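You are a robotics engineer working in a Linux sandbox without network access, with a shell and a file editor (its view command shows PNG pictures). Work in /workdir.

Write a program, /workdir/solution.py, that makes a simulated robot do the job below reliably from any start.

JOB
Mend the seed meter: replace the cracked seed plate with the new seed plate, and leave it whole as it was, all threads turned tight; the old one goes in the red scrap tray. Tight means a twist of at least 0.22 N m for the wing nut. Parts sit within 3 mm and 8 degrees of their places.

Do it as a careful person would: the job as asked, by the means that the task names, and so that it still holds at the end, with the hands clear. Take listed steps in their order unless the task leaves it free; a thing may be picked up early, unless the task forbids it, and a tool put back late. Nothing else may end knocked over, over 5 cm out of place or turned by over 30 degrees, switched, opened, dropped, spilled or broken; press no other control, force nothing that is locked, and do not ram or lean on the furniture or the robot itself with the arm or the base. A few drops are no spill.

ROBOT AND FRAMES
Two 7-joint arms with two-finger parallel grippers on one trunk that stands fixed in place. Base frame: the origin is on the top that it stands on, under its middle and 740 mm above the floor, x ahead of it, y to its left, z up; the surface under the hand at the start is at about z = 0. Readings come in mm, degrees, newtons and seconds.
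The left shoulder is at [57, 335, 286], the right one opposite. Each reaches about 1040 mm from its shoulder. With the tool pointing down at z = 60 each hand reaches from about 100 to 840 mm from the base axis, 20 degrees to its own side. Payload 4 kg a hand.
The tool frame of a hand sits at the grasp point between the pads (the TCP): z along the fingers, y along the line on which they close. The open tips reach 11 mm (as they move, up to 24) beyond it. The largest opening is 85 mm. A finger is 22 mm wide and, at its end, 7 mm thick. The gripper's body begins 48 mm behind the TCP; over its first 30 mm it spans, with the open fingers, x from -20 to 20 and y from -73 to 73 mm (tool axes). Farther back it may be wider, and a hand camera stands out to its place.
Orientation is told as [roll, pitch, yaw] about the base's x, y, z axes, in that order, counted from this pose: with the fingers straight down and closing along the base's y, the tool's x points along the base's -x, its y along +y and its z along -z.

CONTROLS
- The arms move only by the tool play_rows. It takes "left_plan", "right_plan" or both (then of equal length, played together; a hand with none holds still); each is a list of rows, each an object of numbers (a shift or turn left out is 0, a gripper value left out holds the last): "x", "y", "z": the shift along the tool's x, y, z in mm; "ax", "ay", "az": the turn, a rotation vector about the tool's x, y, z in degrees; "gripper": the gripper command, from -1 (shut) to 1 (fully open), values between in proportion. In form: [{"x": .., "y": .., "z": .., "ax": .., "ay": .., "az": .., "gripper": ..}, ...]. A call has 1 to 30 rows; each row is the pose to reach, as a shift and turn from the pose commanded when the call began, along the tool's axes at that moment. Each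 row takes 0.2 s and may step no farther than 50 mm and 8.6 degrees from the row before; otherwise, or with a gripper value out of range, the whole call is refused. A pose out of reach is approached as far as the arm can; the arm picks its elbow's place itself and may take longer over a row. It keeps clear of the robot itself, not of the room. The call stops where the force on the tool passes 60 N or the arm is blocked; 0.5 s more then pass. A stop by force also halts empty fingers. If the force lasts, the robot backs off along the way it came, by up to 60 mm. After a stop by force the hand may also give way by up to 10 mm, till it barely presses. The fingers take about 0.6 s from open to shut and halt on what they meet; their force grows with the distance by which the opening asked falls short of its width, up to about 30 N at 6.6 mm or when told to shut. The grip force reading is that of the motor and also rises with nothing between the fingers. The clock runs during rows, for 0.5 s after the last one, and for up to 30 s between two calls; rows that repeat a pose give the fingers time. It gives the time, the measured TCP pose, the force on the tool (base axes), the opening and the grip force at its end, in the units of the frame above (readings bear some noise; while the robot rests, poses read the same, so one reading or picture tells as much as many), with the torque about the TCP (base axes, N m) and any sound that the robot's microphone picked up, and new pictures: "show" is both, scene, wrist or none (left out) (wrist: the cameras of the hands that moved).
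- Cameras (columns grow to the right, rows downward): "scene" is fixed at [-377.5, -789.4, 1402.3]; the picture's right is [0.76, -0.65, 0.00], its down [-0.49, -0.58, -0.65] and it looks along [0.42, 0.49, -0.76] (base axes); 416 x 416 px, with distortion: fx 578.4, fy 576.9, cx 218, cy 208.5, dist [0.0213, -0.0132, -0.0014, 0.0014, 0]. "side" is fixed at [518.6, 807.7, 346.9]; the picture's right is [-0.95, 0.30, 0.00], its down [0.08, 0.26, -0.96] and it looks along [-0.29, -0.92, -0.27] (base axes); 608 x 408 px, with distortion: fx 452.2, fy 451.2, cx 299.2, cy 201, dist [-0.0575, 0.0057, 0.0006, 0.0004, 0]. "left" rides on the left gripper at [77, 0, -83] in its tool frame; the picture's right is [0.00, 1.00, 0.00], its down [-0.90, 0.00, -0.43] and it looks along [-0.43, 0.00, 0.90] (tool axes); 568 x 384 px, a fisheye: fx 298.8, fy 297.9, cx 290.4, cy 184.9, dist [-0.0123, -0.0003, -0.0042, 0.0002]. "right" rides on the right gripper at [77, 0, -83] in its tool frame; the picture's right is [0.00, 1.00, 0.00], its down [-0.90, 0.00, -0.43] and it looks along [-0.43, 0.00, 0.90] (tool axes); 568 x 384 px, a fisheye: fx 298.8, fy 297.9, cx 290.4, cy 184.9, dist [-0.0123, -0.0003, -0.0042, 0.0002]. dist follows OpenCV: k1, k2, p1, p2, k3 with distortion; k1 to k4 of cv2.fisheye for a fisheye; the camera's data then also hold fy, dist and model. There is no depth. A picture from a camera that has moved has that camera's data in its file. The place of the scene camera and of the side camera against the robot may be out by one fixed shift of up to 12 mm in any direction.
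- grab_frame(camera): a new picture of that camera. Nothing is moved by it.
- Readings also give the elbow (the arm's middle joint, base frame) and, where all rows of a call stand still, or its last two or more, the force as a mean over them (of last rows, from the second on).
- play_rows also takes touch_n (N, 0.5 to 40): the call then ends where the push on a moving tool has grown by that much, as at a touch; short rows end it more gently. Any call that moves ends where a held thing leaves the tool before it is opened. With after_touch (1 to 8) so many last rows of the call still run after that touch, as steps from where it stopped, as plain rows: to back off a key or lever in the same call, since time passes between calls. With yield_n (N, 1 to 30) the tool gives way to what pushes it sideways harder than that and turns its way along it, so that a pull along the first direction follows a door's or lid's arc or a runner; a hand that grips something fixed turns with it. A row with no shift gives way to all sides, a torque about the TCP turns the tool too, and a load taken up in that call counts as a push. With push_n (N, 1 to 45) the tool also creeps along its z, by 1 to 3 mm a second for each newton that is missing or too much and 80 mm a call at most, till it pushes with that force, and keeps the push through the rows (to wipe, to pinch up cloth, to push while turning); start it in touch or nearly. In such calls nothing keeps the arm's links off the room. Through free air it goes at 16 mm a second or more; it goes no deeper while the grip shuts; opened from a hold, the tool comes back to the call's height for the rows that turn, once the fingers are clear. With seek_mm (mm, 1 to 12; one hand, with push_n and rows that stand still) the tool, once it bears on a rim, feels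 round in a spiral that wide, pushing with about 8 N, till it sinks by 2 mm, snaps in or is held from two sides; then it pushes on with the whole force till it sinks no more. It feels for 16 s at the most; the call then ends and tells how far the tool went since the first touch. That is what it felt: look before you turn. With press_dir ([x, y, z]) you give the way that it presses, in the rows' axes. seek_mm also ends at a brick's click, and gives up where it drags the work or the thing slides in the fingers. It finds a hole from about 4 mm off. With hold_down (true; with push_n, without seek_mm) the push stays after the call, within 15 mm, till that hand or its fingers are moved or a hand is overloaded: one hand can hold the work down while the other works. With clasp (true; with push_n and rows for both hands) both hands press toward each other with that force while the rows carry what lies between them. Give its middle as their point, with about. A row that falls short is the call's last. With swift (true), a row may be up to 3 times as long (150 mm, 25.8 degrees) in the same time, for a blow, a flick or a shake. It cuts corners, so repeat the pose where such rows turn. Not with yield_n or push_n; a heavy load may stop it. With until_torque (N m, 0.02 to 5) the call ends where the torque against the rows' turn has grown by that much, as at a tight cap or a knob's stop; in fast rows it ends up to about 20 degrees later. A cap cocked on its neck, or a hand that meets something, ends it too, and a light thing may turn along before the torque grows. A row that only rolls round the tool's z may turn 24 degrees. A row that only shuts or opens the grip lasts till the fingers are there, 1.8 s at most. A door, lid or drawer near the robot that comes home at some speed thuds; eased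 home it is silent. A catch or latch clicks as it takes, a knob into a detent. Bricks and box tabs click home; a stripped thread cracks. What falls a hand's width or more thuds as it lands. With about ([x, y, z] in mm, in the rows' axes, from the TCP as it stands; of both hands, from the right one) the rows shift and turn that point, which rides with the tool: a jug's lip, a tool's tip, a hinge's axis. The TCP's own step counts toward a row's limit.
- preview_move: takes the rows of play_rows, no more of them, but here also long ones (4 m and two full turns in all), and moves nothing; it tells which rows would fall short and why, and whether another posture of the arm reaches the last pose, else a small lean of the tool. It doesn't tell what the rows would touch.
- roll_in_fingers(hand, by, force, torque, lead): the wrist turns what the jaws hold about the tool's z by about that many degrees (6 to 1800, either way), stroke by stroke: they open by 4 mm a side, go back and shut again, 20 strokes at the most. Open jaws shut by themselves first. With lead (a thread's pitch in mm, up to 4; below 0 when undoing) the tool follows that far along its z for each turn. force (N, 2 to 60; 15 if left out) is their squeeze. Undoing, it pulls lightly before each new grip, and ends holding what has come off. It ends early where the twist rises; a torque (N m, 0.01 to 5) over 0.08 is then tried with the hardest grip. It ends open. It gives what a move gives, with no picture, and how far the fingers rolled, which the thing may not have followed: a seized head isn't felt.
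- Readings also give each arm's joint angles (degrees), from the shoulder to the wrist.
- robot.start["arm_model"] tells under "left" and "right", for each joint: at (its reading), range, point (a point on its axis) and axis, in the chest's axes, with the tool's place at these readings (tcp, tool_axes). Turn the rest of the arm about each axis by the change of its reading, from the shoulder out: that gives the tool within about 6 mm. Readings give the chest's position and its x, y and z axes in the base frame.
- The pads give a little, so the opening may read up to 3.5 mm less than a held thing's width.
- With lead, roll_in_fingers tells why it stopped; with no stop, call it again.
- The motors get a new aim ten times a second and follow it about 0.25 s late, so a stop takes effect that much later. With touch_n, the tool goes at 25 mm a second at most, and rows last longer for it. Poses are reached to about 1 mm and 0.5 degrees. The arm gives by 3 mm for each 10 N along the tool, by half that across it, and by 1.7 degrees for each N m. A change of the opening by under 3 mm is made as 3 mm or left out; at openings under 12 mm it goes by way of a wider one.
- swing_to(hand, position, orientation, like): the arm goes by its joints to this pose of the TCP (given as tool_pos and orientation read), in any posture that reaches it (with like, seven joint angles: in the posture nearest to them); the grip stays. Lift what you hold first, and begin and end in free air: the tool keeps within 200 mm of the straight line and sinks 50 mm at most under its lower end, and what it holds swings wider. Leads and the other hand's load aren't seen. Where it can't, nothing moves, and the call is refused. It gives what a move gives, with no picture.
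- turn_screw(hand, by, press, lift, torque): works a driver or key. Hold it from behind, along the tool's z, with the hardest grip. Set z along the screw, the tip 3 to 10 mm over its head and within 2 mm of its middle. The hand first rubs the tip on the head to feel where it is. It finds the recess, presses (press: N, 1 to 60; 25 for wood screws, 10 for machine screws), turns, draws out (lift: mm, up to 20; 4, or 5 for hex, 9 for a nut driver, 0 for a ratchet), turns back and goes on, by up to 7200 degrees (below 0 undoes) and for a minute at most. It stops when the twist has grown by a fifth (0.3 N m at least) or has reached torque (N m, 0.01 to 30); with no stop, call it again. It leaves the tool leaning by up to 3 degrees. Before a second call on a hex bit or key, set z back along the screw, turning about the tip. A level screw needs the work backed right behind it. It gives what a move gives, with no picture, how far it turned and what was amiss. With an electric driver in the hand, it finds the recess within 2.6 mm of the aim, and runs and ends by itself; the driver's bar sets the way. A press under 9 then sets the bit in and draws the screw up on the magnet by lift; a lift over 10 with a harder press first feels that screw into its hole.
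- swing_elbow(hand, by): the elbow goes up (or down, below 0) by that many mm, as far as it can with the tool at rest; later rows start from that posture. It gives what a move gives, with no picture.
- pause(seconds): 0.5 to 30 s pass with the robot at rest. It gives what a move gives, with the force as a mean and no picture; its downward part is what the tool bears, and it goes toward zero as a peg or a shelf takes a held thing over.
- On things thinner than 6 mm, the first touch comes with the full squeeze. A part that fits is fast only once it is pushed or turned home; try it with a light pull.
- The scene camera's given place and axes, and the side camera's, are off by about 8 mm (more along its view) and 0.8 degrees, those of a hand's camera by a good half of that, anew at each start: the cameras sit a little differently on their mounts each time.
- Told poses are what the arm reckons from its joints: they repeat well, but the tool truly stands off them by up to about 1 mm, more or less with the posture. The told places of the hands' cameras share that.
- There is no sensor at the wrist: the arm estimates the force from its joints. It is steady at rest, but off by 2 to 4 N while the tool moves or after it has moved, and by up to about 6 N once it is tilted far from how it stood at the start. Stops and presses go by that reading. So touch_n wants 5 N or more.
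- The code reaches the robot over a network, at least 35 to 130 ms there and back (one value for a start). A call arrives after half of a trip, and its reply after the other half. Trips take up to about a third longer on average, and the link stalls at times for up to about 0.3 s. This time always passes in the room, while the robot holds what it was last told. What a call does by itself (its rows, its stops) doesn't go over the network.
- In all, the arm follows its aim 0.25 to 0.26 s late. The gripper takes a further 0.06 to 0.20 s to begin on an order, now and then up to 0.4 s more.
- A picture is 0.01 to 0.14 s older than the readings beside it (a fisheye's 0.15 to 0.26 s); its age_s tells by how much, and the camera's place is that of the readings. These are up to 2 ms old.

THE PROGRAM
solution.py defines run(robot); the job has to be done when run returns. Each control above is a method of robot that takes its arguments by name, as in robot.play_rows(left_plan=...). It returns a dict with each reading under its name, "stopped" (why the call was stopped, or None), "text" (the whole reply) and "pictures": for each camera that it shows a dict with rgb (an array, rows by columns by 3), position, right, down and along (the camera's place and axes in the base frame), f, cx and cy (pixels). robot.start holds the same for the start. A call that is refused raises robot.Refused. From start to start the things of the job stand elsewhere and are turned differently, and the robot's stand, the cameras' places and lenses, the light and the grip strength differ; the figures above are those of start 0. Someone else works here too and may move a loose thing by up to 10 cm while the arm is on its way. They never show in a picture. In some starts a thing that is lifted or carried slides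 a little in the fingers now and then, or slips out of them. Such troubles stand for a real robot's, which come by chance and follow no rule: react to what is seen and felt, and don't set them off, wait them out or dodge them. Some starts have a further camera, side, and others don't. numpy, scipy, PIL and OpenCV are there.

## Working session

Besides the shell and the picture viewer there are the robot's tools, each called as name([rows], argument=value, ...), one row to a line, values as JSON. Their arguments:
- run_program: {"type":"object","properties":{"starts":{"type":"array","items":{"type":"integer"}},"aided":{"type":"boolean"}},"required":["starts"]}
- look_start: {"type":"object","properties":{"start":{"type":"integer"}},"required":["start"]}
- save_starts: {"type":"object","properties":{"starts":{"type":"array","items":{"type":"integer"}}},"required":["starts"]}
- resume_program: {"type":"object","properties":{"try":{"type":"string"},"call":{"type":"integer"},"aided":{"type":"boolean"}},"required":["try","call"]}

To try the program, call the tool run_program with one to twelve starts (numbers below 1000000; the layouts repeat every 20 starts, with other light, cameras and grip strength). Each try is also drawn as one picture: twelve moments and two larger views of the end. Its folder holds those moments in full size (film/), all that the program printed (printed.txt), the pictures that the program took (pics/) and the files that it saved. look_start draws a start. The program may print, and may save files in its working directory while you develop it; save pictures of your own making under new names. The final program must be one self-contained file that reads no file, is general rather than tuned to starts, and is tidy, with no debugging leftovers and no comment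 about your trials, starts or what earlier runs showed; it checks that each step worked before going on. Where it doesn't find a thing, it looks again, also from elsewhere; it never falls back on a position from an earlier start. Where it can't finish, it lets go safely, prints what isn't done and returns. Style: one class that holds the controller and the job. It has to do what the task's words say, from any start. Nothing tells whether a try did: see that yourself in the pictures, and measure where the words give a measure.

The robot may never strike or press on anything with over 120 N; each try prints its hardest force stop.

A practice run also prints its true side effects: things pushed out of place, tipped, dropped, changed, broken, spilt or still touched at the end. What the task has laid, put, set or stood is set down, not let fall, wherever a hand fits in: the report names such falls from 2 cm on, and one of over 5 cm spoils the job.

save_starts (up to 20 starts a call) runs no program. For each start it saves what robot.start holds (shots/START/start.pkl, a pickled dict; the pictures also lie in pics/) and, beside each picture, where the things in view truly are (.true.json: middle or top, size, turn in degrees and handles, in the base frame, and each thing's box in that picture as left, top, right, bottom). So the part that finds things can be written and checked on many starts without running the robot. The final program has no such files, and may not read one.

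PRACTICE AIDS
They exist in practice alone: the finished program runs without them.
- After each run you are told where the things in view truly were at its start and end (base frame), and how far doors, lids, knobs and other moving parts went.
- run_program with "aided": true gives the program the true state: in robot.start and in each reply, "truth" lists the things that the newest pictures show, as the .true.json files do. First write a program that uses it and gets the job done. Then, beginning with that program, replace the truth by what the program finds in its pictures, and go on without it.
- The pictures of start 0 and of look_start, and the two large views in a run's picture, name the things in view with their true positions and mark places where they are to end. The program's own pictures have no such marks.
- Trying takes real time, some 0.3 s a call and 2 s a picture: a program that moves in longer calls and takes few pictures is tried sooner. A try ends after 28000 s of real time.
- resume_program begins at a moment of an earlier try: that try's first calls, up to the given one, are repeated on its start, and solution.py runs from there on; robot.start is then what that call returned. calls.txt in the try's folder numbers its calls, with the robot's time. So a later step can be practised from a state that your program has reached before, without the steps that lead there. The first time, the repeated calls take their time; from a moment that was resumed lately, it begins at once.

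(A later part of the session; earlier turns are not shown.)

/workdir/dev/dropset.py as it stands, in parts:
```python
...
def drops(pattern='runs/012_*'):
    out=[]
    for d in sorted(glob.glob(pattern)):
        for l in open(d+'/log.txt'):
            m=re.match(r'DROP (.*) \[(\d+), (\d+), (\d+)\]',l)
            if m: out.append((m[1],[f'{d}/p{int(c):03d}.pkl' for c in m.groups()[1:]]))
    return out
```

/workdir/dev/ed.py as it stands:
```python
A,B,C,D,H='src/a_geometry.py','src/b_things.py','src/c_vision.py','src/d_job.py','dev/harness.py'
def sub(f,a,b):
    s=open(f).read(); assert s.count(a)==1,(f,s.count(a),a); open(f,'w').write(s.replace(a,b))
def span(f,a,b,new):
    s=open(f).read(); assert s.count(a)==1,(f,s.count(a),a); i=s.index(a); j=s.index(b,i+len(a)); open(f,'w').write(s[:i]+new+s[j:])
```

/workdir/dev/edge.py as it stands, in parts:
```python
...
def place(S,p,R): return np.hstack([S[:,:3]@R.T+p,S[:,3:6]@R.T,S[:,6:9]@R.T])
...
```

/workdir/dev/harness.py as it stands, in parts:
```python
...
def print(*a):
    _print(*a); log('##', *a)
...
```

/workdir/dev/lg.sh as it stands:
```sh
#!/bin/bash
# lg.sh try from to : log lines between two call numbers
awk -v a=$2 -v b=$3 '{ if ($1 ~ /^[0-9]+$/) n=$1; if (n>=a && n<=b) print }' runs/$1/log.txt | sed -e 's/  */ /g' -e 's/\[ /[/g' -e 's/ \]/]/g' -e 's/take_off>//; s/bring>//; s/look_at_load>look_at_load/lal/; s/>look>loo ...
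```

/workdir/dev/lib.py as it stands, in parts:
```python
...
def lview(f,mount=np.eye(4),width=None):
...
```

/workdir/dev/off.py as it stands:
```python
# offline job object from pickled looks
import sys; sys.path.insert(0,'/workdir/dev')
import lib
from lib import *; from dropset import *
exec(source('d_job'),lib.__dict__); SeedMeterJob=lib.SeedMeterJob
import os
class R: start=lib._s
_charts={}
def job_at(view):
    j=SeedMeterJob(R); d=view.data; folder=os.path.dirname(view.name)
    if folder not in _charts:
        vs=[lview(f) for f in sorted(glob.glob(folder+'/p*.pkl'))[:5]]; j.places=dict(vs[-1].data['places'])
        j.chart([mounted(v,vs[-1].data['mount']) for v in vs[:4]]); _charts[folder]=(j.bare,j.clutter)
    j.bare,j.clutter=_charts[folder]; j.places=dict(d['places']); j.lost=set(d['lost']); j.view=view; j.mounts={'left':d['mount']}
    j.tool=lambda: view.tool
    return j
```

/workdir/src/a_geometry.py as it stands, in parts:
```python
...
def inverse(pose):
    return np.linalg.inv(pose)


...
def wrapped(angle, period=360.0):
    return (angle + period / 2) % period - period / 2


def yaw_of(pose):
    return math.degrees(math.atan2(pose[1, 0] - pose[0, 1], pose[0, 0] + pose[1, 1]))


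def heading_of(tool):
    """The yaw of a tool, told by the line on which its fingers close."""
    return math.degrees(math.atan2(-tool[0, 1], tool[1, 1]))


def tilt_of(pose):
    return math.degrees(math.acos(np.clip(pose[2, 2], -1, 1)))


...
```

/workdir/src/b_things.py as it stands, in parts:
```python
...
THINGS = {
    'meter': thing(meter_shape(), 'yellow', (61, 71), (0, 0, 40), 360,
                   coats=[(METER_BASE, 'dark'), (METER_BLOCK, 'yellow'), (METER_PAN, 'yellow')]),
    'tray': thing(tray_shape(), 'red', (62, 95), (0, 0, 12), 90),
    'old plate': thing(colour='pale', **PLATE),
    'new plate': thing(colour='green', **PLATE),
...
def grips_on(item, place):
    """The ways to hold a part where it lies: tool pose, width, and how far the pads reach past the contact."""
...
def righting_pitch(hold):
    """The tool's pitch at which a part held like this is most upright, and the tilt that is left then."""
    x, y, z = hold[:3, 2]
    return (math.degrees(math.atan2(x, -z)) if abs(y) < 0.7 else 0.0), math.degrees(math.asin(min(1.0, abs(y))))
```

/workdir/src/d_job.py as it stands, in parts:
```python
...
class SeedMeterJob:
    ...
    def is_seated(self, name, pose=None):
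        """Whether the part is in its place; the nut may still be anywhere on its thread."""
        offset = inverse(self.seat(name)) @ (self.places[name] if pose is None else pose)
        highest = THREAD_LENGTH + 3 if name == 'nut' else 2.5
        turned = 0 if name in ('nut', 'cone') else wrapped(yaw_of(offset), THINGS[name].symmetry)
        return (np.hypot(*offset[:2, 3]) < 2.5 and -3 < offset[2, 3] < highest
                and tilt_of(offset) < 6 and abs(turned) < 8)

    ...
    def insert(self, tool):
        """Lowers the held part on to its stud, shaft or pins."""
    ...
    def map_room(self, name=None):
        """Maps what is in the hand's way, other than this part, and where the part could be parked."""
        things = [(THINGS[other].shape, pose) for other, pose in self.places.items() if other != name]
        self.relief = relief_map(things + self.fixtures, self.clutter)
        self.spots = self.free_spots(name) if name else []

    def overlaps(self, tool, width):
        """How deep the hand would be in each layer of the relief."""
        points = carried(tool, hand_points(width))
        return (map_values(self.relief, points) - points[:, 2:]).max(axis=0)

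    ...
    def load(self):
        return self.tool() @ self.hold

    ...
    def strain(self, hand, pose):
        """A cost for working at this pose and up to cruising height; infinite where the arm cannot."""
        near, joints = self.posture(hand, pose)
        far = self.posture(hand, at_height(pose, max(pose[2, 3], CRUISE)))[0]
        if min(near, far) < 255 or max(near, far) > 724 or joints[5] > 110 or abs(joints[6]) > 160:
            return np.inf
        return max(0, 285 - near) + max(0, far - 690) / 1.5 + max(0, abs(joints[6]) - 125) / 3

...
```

```bash
cd /workdir; python3 - <<'E'
import sys; sys.path.insert(0,'dev')
from ed import *
sub(D,"turned = 0 if name in ('nut', 'cone') else wrapped(yaw_of(offset), THINGS[name].symmetry)","turned = yaw_of(offset) if name == 'brush' else 0")
E
cat > dev/p2.py <<'E'
# options for one drop
import sys; sys.path.insert(0,'dev')
from off import *
for key in sys.argv[1:]:
  for name,fs in drops():
    if key.split('/')[0]==fs[0].split('start')[1].split('/')[0] and key.split('/')[1] in fs[0]:
        folder=os.path.dirname(fs[0]); place=pickle.load(open(f'v/cache_{folder[-2:].strip("t")}_{fs[0][-7:-4]}.pk','rb'))
        j=job_at(lview(fs[0]))
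        for o in ('nut','cone','brush','old plate'):
            if o!=name and o in j.lost: j.places.pop(o)
        j.places[name]=place; j.lost=set(); j.map_room(name)
        print(key,name,(place[:3,3]-j.places['meter'][:3,3]).round(),'tilt',round(tilt_of(place)),'axes z',place[2,:3].round(2))
        for pick,width,cover in grips_on(THINGS[name],place):
            ov=j.overlaps(pick,width); hold=inverse(pick)@place; up,ask=righting_pitch(hold); pitch=math.degrees(math.asin(pick[2,0]))
            if abs(pitch)<1 or abs(pitch)>39 or (cover==4 and abs(pitch)>22): print(f'  w{width} head {heading_of(pick):.0f} pitch {pitch:.0f} ov {ov.round(1)} up {up:.0f} askew {ask:.0f} strain {j.strain("left",pick):.0f} {j.strain("right",pick):.0f}')
E
OMP_NUM_THREADS=1 python3 dev/p2.py 9/p098 1/p059 10/p060 14/p098 14/p158 6/p057
```

```text
9/p098 nut [ -10. -112.   11.] tilt 89 axes z [0.35 0.94 0.01]
  w44 head 36 pitch -40 ov [456.7 472.  479.7] up -129 askew 0 strain 0 inf
  w44 head 36 pitch -0 ov [44.9 44.9 44.9] up -89 askew 0 strain 0 inf
  w44 head 36 pitch 40 ov [47.  50.7 50.7] up -49 askew 0 strain 0 inf
  w44 head -144 pitch -40 ov [64.6 64.6 64.6] up 49 askew 0 strain 0 0
  w44 head -144 pitch -0 ov [44.9 44.9 44.9] up 89 askew 0 strain 0 0
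  w44 head -144 pitch 40 ov [456.7 472.  479.7] up 129 askew 0 strain 0 inf
  w19 head -54 pitch -40 ov [38.3 43.4 50.1] up 0 askew 89 strain 22 0
  w19 head -54 pitch -0 ov [ 3.3  3.3 35.9] up 0 askew 89 strain inf 0
  w19 head -54 pitch 40 ov [ 6.   9.  29.4] up 0 askew 89 strain inf 0
  w19 head 126 pitch -40 ov [20.7 20.7 29.4] up 0 askew 89 strain 0 0
  w19 head 126 pitch -0 ov [ 3.3  3.3 35.9] up 0 askew 89 strain 0 0
  w19 head 126 pitch 40 ov [25.4 30.2 39.7] up 0 askew 89 strain 12 4
1/p059 nut [ 51. 117.   9.] tilt 90 axes z [ 0.36  0.93 -0.  ]
  w44 head 156 pitch -40 ov [117.8 130.4 157.3] up -130 askew 0 strain 0 0
  w44 head 156 pitch -0 ov [12.4 12.4 20.1] up -90 askew 0 strain 0 0
  w44 head 156 pitch 40 ov [16.3 18.1 18.1] up -50 askew 0 strain inf 0
  w44 head -24 pitch -40 ov [22.6 28.3 28.3] up 50 askew 0 strain inf 0
  w44 head -24 pitch -0 ov [12.4 12.4 20.1] up 90 askew 0 strain inf 0
  w44 head -24 pitch 40 ov [117.8 127.  130. ] up 130 askew 0 strain inf 0
  w19 head 66 pitch -40 ov [83.1 83.1 88.8] up 0 askew 90 strain 0 inf
  w19 head 66 pitch -0 ov [-2.9 -0.2  4.5] up 0 askew 90 strain 0 inf
  w19 head 66 pitch 40 ov [2.9 2.9 2.9] up 0 askew 90 strain 0 inf
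  w19 head -114 pitch -40 ov [2.9 2.9 2.9] up 0 askew 90 strain 0 inf
  w19 head -114 pitch -0 ov [-2.9 -0.2  4.5] up 0 askew 90 strain 0 0
  w19 head -114 pitch 40 ov [ 8.1  8.1 18.9] up 0 askew 90 strain 2 0
10/p060 nut [ -30. -104.    8.] tilt 88 axes z [-0.3   0.95  0.03]
  w44 head -172 pitch -40 ov [36.6 41.4 66. ] up -128 askew 1 strain 0 0
  w44 head -172 pitch -0 ov [12.1 32.3 44. ] up -88 askew 1 strain 0 0
  w44 head -172 pitch 40 ov [416.9 431.4 446.7] up -48 askew 1 strain 0 inf
  w44 head 8 pitch -40 ov [416.9 431.4 446.7] up 48 askew 1 strain 0 inf
  w44 head 8 pitch -0 ov [12.1 32.3 44. ] up 88 askew 1 strain 0 2
  w44 head 8 pitch 40 ov [36.6 41.4 48.5] up 128 askew 1 strain 2 8
  w19 head 98 pitch -40 ov [275.1 275.1 286.7] up 0 askew 88 strain 0 inf
  w19 head 98 pitch -0 ov [ 6.  18.  52.3] up 0 askew 88 strain 0 4
  w19 head 98 pitch 40 ov [25.9 30.7 42.2] up 0 askew 88 strain inf 9
  w19 head -82 pitch -40 ov [57.3 61.8 68.4] up 0 askew 88 strain inf 0
  w19 head -82 pitch -0 ov [6. 6. 6.] up 0 askew 88 strain inf 0
  w19 head -82 pitch 40 ov [183.4 193.9 198.7] up 0 askew 88 strain inf inf
14/p098 nut [-20. -36.  41.] tilt 0 axes z [-0.01 -0.    1.  ]
  w17 head 127 pitch -24 ov [23.2 25.3 38.5] up -24 askew 0 strain 0 0
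  w17 head 127 pitch 0 ov [29.9 31.5 46.4] up -0 askew 0 strain 0 0
  w17 head 127 pitch 24 ov [29.2 34.3 46.6] up 24 askew 0 strain 0 0
  w17 head -98 pitch -24 ov [23.  26.5 30.1] up -24 askew 0 strain 1 0
  w17 head -98 pitch -0 ov [26.2 27.8 30.7] up -0 askew 0 strain 6 0
  w17 head -98 pitch 24 ov [17.1 18.7 22. ] up 24 askew 0 strain 9 27
  w17 head -53 pitch -24 ov [29.2 34.3 46.6] up -24 askew 0 strain inf 0
  w17 head -53 pitch -0 ov [29.9 31.5 46.4] up -0 askew 0 strain inf 0
  w17 head -53 pitch 24 ov [23.2 25.3 38.5] up 24 askew 0 strain inf 0
  w17 head 82 pitch -24 ov [17.1 18.7 22. ] up -24 askew 0 strain 0 31
  w17 head 82 pitch 0 ov [26.2 27.8 30.7] up -0 askew 0 strain 0 9
  w17 head 82 pitch 24 ov [23.  26.5 30.1] up 24 askew 0 strain 0 12
  w44 head 15 pitch -40 ov [18.5 23.5 30.8] up -40 askew 0 strain 0 inf
  w44 head 15 pitch -0 ov [21.6 23.1 36.5] up 0 askew 0 strain 0 5
  w44 head 15 pitch 40 ov [25.1 26.4 34.5] up 40 askew 0 strain 1 10
  w44 head -165 pitch -40 ov [25.1 26.4 34.5] up -40 askew 0 strain 0 0
  w44 head -165 pitch -0 ov [21.6 23.1 36.5] up -0 askew 0 strain 0 0
  w44 head -165 pitch 40 ov [18.5 23.5 30.8] up 40 askew 0 strain 0 inf
  w17 head 105 pitch -40 ov [26.6 30.3 36.1] up -40 askew 0 strain 0 6
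  w17 head 105 pitch -0 ov [31.4 33.  35.9] up -0 askew 0 strain 0 2
  w17 head 105 pitch 40 ov [34.7 37.  48.8] up 40 askew 0 strain inf 8
  w17 head -75 pitch -40 ov [34.7 37.  48.8] up -40 askew 0 strain inf 0
  w17 head -75 pitch -0 ov [31.4 33.  35.9] up 0 askew 0 strain inf 0
  w17 head -75 pitch 40 ov [26.6 30.3 36.1] up 40 askew 0 strain inf 6
14/p158 brush [112.   6.   6.] tilt 7 axes z [0.11 0.05 0.99]
  w52 head 156 pitch -30 ov [270.8 270.8 270.8] up -24 askew 0 strain 0 0
  w52 head 156 pitch -22 ov [253.1 253.1 253.1] up -16 askew 0 strain 0 0
  w52 head -24 pitch 22 ov [151.5 161.  167.6] up 16 askew 0 strain inf 0
  w52 head -24 pitch 30 ov [181.5 197.8 205.6] up 24 askew 0 strain inf 1
  w52 head 156 pitch -40 ov [296.3 296.3 296.3] up -33 askew 3 strain 0 0
  w52 head 156 pitch -0 ov [206.6 206.6 206.6] up 7 askew 3 strain 0 0
  w52 head 156 pitch 40 ov [41.2 43.6 53.3] up 47 askew 3 strain 1 0
  w52 head -24 pitch -40 ov [59.8 65.5 71.1] up -47 askew 3 strain 9 0
  w52 head -24 pitch -0 ov [37.8 37.8 49.9] up -7 askew 3 strain inf 0
  w52 head -24 pitch 40 ov [221.4 221.4 236.7] up 33 askew 3 strain inf 2
  w46 head 65 pitch -40 ov [40.9 49.2 53. ] up -43 askew 6 strain 0 6
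  w46 head 65 pitch -0 ov [ 55.4  74.6 113.2] up -3 askew 6 strain 0 11
  w46 head 65 pitch 40 ov [141.9 161.9 201.9] up 37 askew 6 strain 0 inf
  w46 head -115 pitch -40 ov [256.5 270.  295.3] up -37 askew 6 strain 0 3
  w46 head -115 pitch -0 ov [108.3 128.3 168.3] up 3 askew 6 strain 0 0
  w46 head -115 pitch 40 ov [40.9 49.2 53. ] up 43 askew 6 strain 1 0
6/p057 nut [ 24. -38.  41.] tilt 0 axes z [-0.01 -0.    1.  ]
  w17 head 115 pitch -24 ov [ 6.3  8.6 19.4] up -24 askew 0 strain 0 0
  w17 head 115 pitch 0 ov [14.2 15.5 28.4] up -0 askew 0 strain 0 0
  w17 head 115 pitch 24 ov [14.4 18.4 28.5] up 24 askew 0 strain 0 1
  w17 head -110 pitch -24 ov [27.8 29.4 44.2] up -24 askew 0 strain 0 0
  w17 head -110 pitch -0 ov [27.8 29.5 43.7] up -0 askew 0 strain 1 0
  w17 head -110 pitch 24 ov [20.1 21.9 25.9] up 24 askew 0 strain 5 inf
  w17 head -65 pitch -24 ov [14.4 18.4 28.5] up -24 askew 0 strain inf 0
  w17 head -65 pitch -0 ov [14.2 15.5 28.4] up -0 askew 0 strain inf 0
  w17 head -65 pitch 24 ov [ 6.3  8.6 19.4] up 24 askew 0 strain inf 0
  w17 head 70 pitch -24 ov [20.1 21.9 25.9] up -24 askew 0 strain 0 inf
  w17 head 70 pitch 0 ov [27.8 29.5 43.7] up -0 askew 0 strain 0 10
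  w17 head 70 pitch 24 ov [27.8 29.4 44.2] up 24 askew 0 strain 0 inf
  w44 head 2 pitch -40 ov [28.9 30.  41.9] up -40 askew 0 strain 0 inf
  w44 head 2 pitch -0 ov [22.7 24.2 39.8] up 0 askew 0 strain 0 5
  w44 head 2 pitch 40 ov [103.7 115.3 119.1] up 40 askew 0 strain 4 10
  w44 head -178 pitch -40 ov [191.4 202.7 210.6] up -40 askew 0 strain 0 0
  w44 head -178 pitch -0 ov [22.7 24.2 39.8] up -0 askew 0 strain 0 0
  w44 head -178 pitch 40 ov [28.9 30.  41.9] up 40 askew 0 strain 0 inf
  w17 head 92 pitch -40 ov [21.1 24.9 31.6] up -40 askew 0 strain 2 20
  w17 head 92 pitch -0 ov [28.3 30.8 33.7] up -0 askew 0 strain 0 2
  w17 head 92 pitch 40 ov [26.9 32.1 37.4] up 40 askew 0 strain 0 8
  w17 head -88 pitch -40 ov [26.9 32.1 37.4] up -40 askew 0 strain 3 0
  w17 head -88 pitch -0 ov [28.3 30.8 33.7] up 0 askew 0 strain 9 0
  w17 head -88 pitch 40 ov [21.1 24.9 31.6] up 40 askew 0 strain 14 20
```

```bash
cd /workdir; for f in runs/0{09,10,11,13}_*/log.txt; do [ -f $f ] && grep -n -B1 -A1 "slipped out\|left the tool" $f | grep -v "^--" | sed -e 's/  */ /g' | cut -c1-260 | sed "s|^|${f:5:12} |" | head -4; done; dev/lg.sh 013_start10 173 196 220
```

```text
011_start1/l 88-72 LOOK bring>lift>look>look
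011_start1/l 89:73 take_off>bring>lift>move EXC the cone slipped out of the fingers time_s: 192.8 | left_tool_pos: [290.3, -1.7, 125.2] | left_orientation: [0.3, 0.1, -150.0] | left_force: [-0.5, 0.7, 1.9] | left_wrist_torque: [-0.1, -0.07, 0.02] | left_gripper_width: 28.2
011_start1/l 90:## take off the cone: the cone slipped out of the fingers
011_start1/l 91-74 194.4 free_hand>grip l [290.1 -1.6 125.2] [ 0.3 0.1 -150. ] w 54.7 F [-1.1 0.7 1.5] Tz 0.02 J [ 54 26 -1 110 1 43 -86] MOVED cone [290.0, -1.0, 68.0]->[289.0, 1.0, 68.0] yaw -90.0 tilt 0
011_start18/ 65- load nut [0.1 0.1 0.1] [ 0. -0. 0.] at [190.5 50.1 101.8] yaw -91.6 tilt 0.4
011_start18/ 66:55 take_off>bring>carry>move EXC the nut slipped out of the fingers time_s: 159.9 | left_tool_pos: [107.9, -40.7, 130.1] | left_orientation: [0.1, 0.3, -105.9] | left_force: [0.8, 0.6, -0.8] | left_wrist_torque: [0.15, 0.16, 0.0] | left_gripper_width: 0.0 |
011_start18/ 67:## take off the wing nut: the nut slipped out of the fingers
011_start18/ 68-56 161.3 free_hand>grip l [107.8 -40.6 129.9] [ 0. 0.2 -105.8] w 54.5 F [ 1.3 -0.4 0.3] Tz 0.03 J [ 127 36 66 117 -41 55 -114] MOVED nut [190.0, 50.0, 113.0]->[67.0, 22.0, 9.0] yaw -24.0 tilt 90
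011_start4/l 292-215 LOOK bring>lift>look>look
011_start4/l 293:216 fit>bring>lift>move EXC the nut slipped out of the fingers time_s: 404.7 | left_tool_pos: [71.7, -132.1, 90.9] | left_orientation: [0.0, -0.1, 6.9] | left_force: [-1.0, -2.2, -1.2] | left_wrist_torque: [0.38, -0.16, 0.08] | left_gripper_width: 0.0 | le
011_start4/l 294:## put on the wing nut: the nut slipped out of the fingers
011_start4/l 295-217 406.3 free_hand>grip l [ 71.8 -132.3 90.6] [ 0. -0.1 6.9] w 53.6 F [-0.9 -2.3 -1.3] Tz -0.02 J [ 85 36 -5 100 5 44 81] MOVED nut [72.0, -133.0, 11.0]->[78.0, -165.0, 8.0] yaw 21.0 tilt 129
013_start10/ 246-181 LOOK bring>lift>look>look
013_start10/ 247:182 fit>bring>lift>move EXC the cone slipped out of the fingers time_s: 348.6 | left_tool_pos: [120.9, 24.5, 88.7] | left_orientation: [0.4, 0.7, 179.9] | left_force: [-0.7, 0.1, -0.2] | left_wrist_torque: [-0.07, -0.16, -0.03] | left_gripper_width: 0.0 | 
013_start10/ 248:## fit the cone: the cone slipped out of the fingers
013_start10/ 249-183 349.9 free_hand>grip l [120.9 24.9 88.9] [ 0.4 0.7 179.9] w 14.0 F [-1.3 -1. 0.2] Tz -0.03 J [ 75 22 -6 129 6 28 -85] 
173 LOOK put_down
 note brush 0.86 [365.5 50. 44.7] yaw -0.1 tilt 0.8 ('err', ([-1.1, 0. , 0.5]), -90.0, 1)
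== fit the cone 337.5 call 173
 plan cone left pick [120.7 23.7 23.6] -180 pitch 0 w 52 cost 0 cpu 0.3
174 338.8 approach>travel>rise>move l [365. 48.9 170.3] [0.1 0.7 179.8] w 73.7 F [0.8 -0.2 -1.] Tz -0.14 J [43 23 0 105 0 51 -43] 
175 340.7 approach>travel>move l [120.5 24.2 169.9] [-0.5 0.4 -180.] w 73.7 F [0.3 -0.3 0.5] Tz -0.01 J [72 12 -9 122 3 46 -82] 
176 342.2 approach>travel>move l [120.2 23.2 68.5] [0.1 0. -179.6] w 73.7 F [-0.6 0.9 1.7] Tz 0.05 J [74 26 -6 130 6 24 -86] 
177 LOOK approach
 note cone 0.90 [121. 23.8 0.5] yaw 0.1 tilt 0.3 ('err', ([-1. , -0.2, 0.5]), -90.0, 0)
178 343.1 fit>grasp>move l [121.3 23.4 53.2] [0.1 -0.1 -179.6] w 73.7 F [-0.3 0.3 1.] Tz -0.01 J [74 29 -5 130 7 21 -86] 
179 345.0 fit>grasp>move l [121.3 24. 24.] [0.2 0.3 -179.9] w 73.7 F [0.8 -1. 2.3] Tz -0.02 J [76 33 -3 132 8 15 -87] 
180 346.9 fit>grasp>grip l [121.2 23.9 24.2] [0.3 0.5 179.9] w 51.9 F [0.2 0.6 0.9] Tz 0.04 J [77 33 -3 132 8 14 -87] 
181 LOOK lift
182 fit>lift>move EXC the cone slipped out of the fingers time_s: 348.6 | left_tool_pos: [120.9, 24.5, 88.7] | left_orientation: [0.4, 0.7, 179.9] | left_force: [-0.7, 0.1, -0.2] | left_wrist_torque: [-0.07, -0.16, -0.03
## fit the cone: the cone slipped out of the fingers
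183 349.9 free_hand>grip l [120.9 24.9 88.9] [0.4 0.7 179.9] w 14.0 F [-1.3 -1. 0.2] Tz -0.03 J [75 22 -6 129 6 28 -85] 
184 350.9 free_hand>rise>move l [120.9 24.4 170.5] [0.7 0.8 179.8] w 14.0 F [-1. -1.1 -0.1] Tz 0.06 J [72 12 -8 123 3 45 -82] 
185 355.9 search>look_round>travel>swing l [137.3 27.2 210.] [0. 0.3 104.2] w 14.0 F [0.2 0.4 1.6] Tz -0.14 J [70 8 -6 118 1 54 -1] 
186 357.0 search>look_round>travel>move l [137.2 27.4 210.1] [-0.2 -0.2 104.1] w 85.0 F [0.1 0.3 0.] Tz -0.06 J [70 8 -6 118 1 55 -1] 
187 359.6 find>search>look_round>twist l [136.5 26.7 210.3] [-0.3 0.3 -140.6] w 85.0 F [-0.4 -0.6 0.4] Tz 0.03 J [138 18 78 119 -20 59 -89] 
188 LOOK search>look_round
189 363.9 find>search>look_round>twist l [137.2 27.5 210.1] [0.4 0.3 -10.7] w 85.0 F [-2.1 0.1 0.5] Tz 0.0 J [17 27 -80 116 30 63 80] 
190 LOOK search>look_round
191 366.6 find>search>look_round>twist l [136.7 27.2 209.8] [0.2 -0.3 104.5] w 85.0 F [-0.5 0.7 0.3] Tz -0.08 J [64 8 -12 117 2 55 -2] 
192 LOOK search>look_round
 note cone 0.82 [121.8 23.8 -0.2] yaw 0.2 tilt 1.3 ('err', ([-0.4, -0.1, -0.2]), -88.0, 0)
 plan cone left pick [121.3 24. 22.8] -180 pitch 1 w 52 cost 3 cpu 0.4
193 374.1 approach>travel>swing l [121.7 24. 169.7] [0.3 1.3 -179.6] w 85.0 F [0.3 1.1 1.1] Tz -0.03 J [76 12 -4 123 3 45 -82] 
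194 375.6 approach>travel>move l [121.2 24.1 68.2] [0.7 1.2 179.9] w 74.1 F [0.4 -0.3 0.9] Tz 0.04 J [79 26 0 131 3 23 -82] 
195 LOOK approach
 note cone 0.87 [120.8 23.8 0.4] yaw 0.1 tilt 0.7 ('err', ([-1.3, -0.1, 0.4]), -88.0, 0)
196 376.5 fit>grasp>move l [120.3 23.5 52.9] [0.1 0.4 -179.7] w 74.1 F [-1.9 1.1 1.5] Tz 0.03 J [78 28 -1 131 2 21 -82] 
```

```bash
cd /workdir; grep -h DROP runs/012_*/log.txt | sed -e 's/  */ /g' | awk '{$1=""; print}' | sed -e 's/\[[0-9]*, [0-9]*, [0-9]*\]//' | sort | cut -c1-120
```

```text
 brush  from [ 108. -126. 111.] to [ 111. -127. 8.] yaw -87.0 tilt 3
 brush  from [ 31. -56. 108.] to [ 79. -157. 9.] yaw 23.0 tilt 180
 brush  from [ 38. -98. 110.] to [ 69. -131. 8.] yaw 19.0 tilt 3
 brush  from [ 48. -71. 109.] to [ 63. -142. 9.] yaw -132.0 tilt 180
 brush  from [ 49. 60. 110.] to [122. 85. 24.] yaw 84.0 tilt 90
 brush  from [ 51. -52. 110.] to [124. 1. 12.] yaw 66.0 tilt 7
 brush  from [ 51. -99. 110.] to [ 95. -143. 9.] yaw 150.0 tilt 180
 brush  from [ 54. -71. 111.] to [ 49. -126. 29.] yaw 85.0 tilt 180
 brush  from [ 63. 37. 110.] to [ 32. 114. 23.] yaw 105.0 tilt 76
 brush  from [ 69. 77. 110.] to [135. 33. 8.] yaw 158.0 tilt 3
 brush  from [ 82. -18. 110.] to [42. 3. 60.] yaw -84.0 tilt 156
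 brush  from [ 85. -90. 110.] to [ 23. -120. 12.] yaw 87.0 tilt 9
 brush  from [ 85. 113. 111.] to [101. 133. 8.] yaw -114.0 tilt 3
 brush  from [ 85. 71. 111.] to [118. 153. 9.] yaw -102.0 tilt 180
 brush  from [ 90. 28. 110.] to [148. 177. 8.] yaw 132.0 tilt 3
 cone  from [ -1. 62. 110.] to [ 0. 1. 68.] yaw -90.0 tilt 0
 cone  from [ -1. 9. 110.] to [ 8. 50. 51.] yaw 107.0 tilt 180
 cone  from [ -52. -118. 110.] to [ -54. -125. 10.] yaw -96.0 tilt 0
 cone  from [ -8. -19. 110.] to [-12. -39. 59.] yaw -91.0 tilt 23
 cone  from [ -9. 87. 111.] to [ 2. 136. 10.] yaw -161.0 tilt 0
 cone  from [ 1. 65. 111.] to [-63. 176. 10.] yaw -75.0 tilt 180
 cone  from [ 12. -15. 110.] to [ 30. -121. 10.] yaw 79.0 tilt 180
 cone  from [ 13. -96. 111.] to [ -6. -116. 14.] yaw -20.0 tilt 10
 cone  from [ 18. 104. 110.] to [ 19. 114. 15.] yaw 171.0 tilt 10
 cone  from [ 20. -122. 110.] to [ 15. -124. 10.] yaw -52.0 tilt 0
 cone  from [ 3. 6. 110.] to [28. 40. 51.] yaw -49.0 tilt 180
 cone  from [ 30. -46. 111.] to [ 16. -40. 59.] yaw -73.0 tilt 23
 cone  from [ 33. 73. 111.] to [ 73. 115. 12.] yaw 5.0 tilt 172
 cone  from [ 4. 58. 111.] to [ 2. 45. 52.] yaw -90.0 tilt 1
 cone  from [ 5. -116. 111.] to [ 22. -127. 14.] yaw -90.0 tilt 9
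 cone  from [ 5. -58. 110.] to [ 8. -48. 61.] yaw -88.0 tilt 26
 cone  from [ 9. 37. 110.] to [ 9. 42. 51.] yaw 69.0 tilt 180
 cone  from [-12. 76. 109.] to [ 28. 165. 15.] yaw 170.0 tilt 0
 new plate  from [ -1. 24. 110.] to [ 16. 112. 34.] yaw -74.0 tilt 24
 new plate  from [ -5. 30. 110.] to [-42. 131. 21.] yaw 2.0 tilt 10
 new plate  from [ -7. 82. 107.] to [-14. 141. 26.] yaw 25.0 tilt 16
 new plate  from [ 7. 29. 110.] to [33. 76. 48.] yaw -110.0 tilt 26
 new plate  from [-10. 186. 110.] to [-10. 193. 11.] yaw -64.0 tilt 0
 new plate  from [-14. 68. 106.] to [-33. 122. 32.] yaw 116.0 tilt 22
 new plate  from [-23. 115. 111.] to [-25. 149. 15.] yaw -31.0 tilt 4
 new plate  from [-38. 167. 110.] to [-31. 161. 11.] yaw -40.0 tilt 0
 new plate  from [-42. 96. 110.] to [-50. 113. 32.] yaw -43.0 tilt 22
 nut  from [ -1. 1. 111.] to [ 1. 0. 97.] yaw 95.0 tilt 0
 nut  from [ -5. -57. 110.] to [ 3. -51. 52.] yaw 107.0 tilt 0
 nut  from [ 1. 5. 111.] to [-36. 39. 50.] yaw 68.0 tilt 126
 nut  from [ 17. -145. 110.] to [ 17. -138. 11.] yaw 107.0 tilt 0
 nut  from [ 23. -36. 110.] to [ 24. -37. 52.] yaw -88.0 tilt 0
 nut  from [ 36. -115. 110.] to [ -40. -106. 9.] yaw -82.0 tilt 90
 nut  from [ 40. 73. 110.] to [ 0. -0. 97.] yaw 101.0 tilt 0
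 nut  from [ 55. -70. 110.] to [ 55. -67. 19.] yaw 44.0 tilt 0
 nut  from [ 7. 20. 110.] to [ 40. 122. 9.] yaw 65.0 tilt 90
 nut  from [ 75. -91. 110.] to [ 67. -85. 19.] yaw 88.0 tilt 0
 nut  from [ 9. -71. 111.] to [ -2. -105. 9.] yaw -53.0 tilt 90
 nut  from [-14. -61. 110.] to [-135. -60. 9.] yaw -94.0 tilt 90
 nut  from [-19. -32. 110.] to [-20. -36. 52.] yaw 105.0 tilt 0
 nut  from [-20. 99. 109.] to [-111. 174. 9.] yaw 22.0 tilt 90
 nut  from [-21. 82. 110.] to [-39. 158. 11.] yaw -132.0 tilt 0
 nut  from [-23. -56. 110.] to [-19. -46. 52.] yaw 103.0 tilt 0
 nut  from [-27. 109. 110.] to [-14. 141. 9.] yaw 52.0 tilt 90
 nut  from [-40. 78. 110.] to [-43. 203. 14.] yaw -169.0 tilt 90
 old plate  from [ -3. 36. 110.] to [-33. 117. 35.] yaw -104.0 tilt 19
 old plate  from [ -6. 15. 110.] to [ 2. 3. 70.] yaw -107.0 tilt 20
 old plate  from [ 1. 5. 110.] to [ 0. 5. 64.] yaw -72.0 tilt 13
 old plate  from [ 12. -82. 110.] to [ 6. -94. 52.] yaw -93.0 tilt 4
 old plate  from [ 12. 44. 111.] to [ 16. 134. 16.] yaw -104.0 tilt 5
 old plate  from [ 14. 106. 110.] to [ -3. 123. 35.] yaw -94.0 tilt 21
 old plate  from [ 26. 34. 111.] to [ 67. 123. 19.] yaw -108.0 tilt 7
 old plate  from [ 8. 103. 110.] to [ 12. 112. 35.] yaw -98.0 tilt 24
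```

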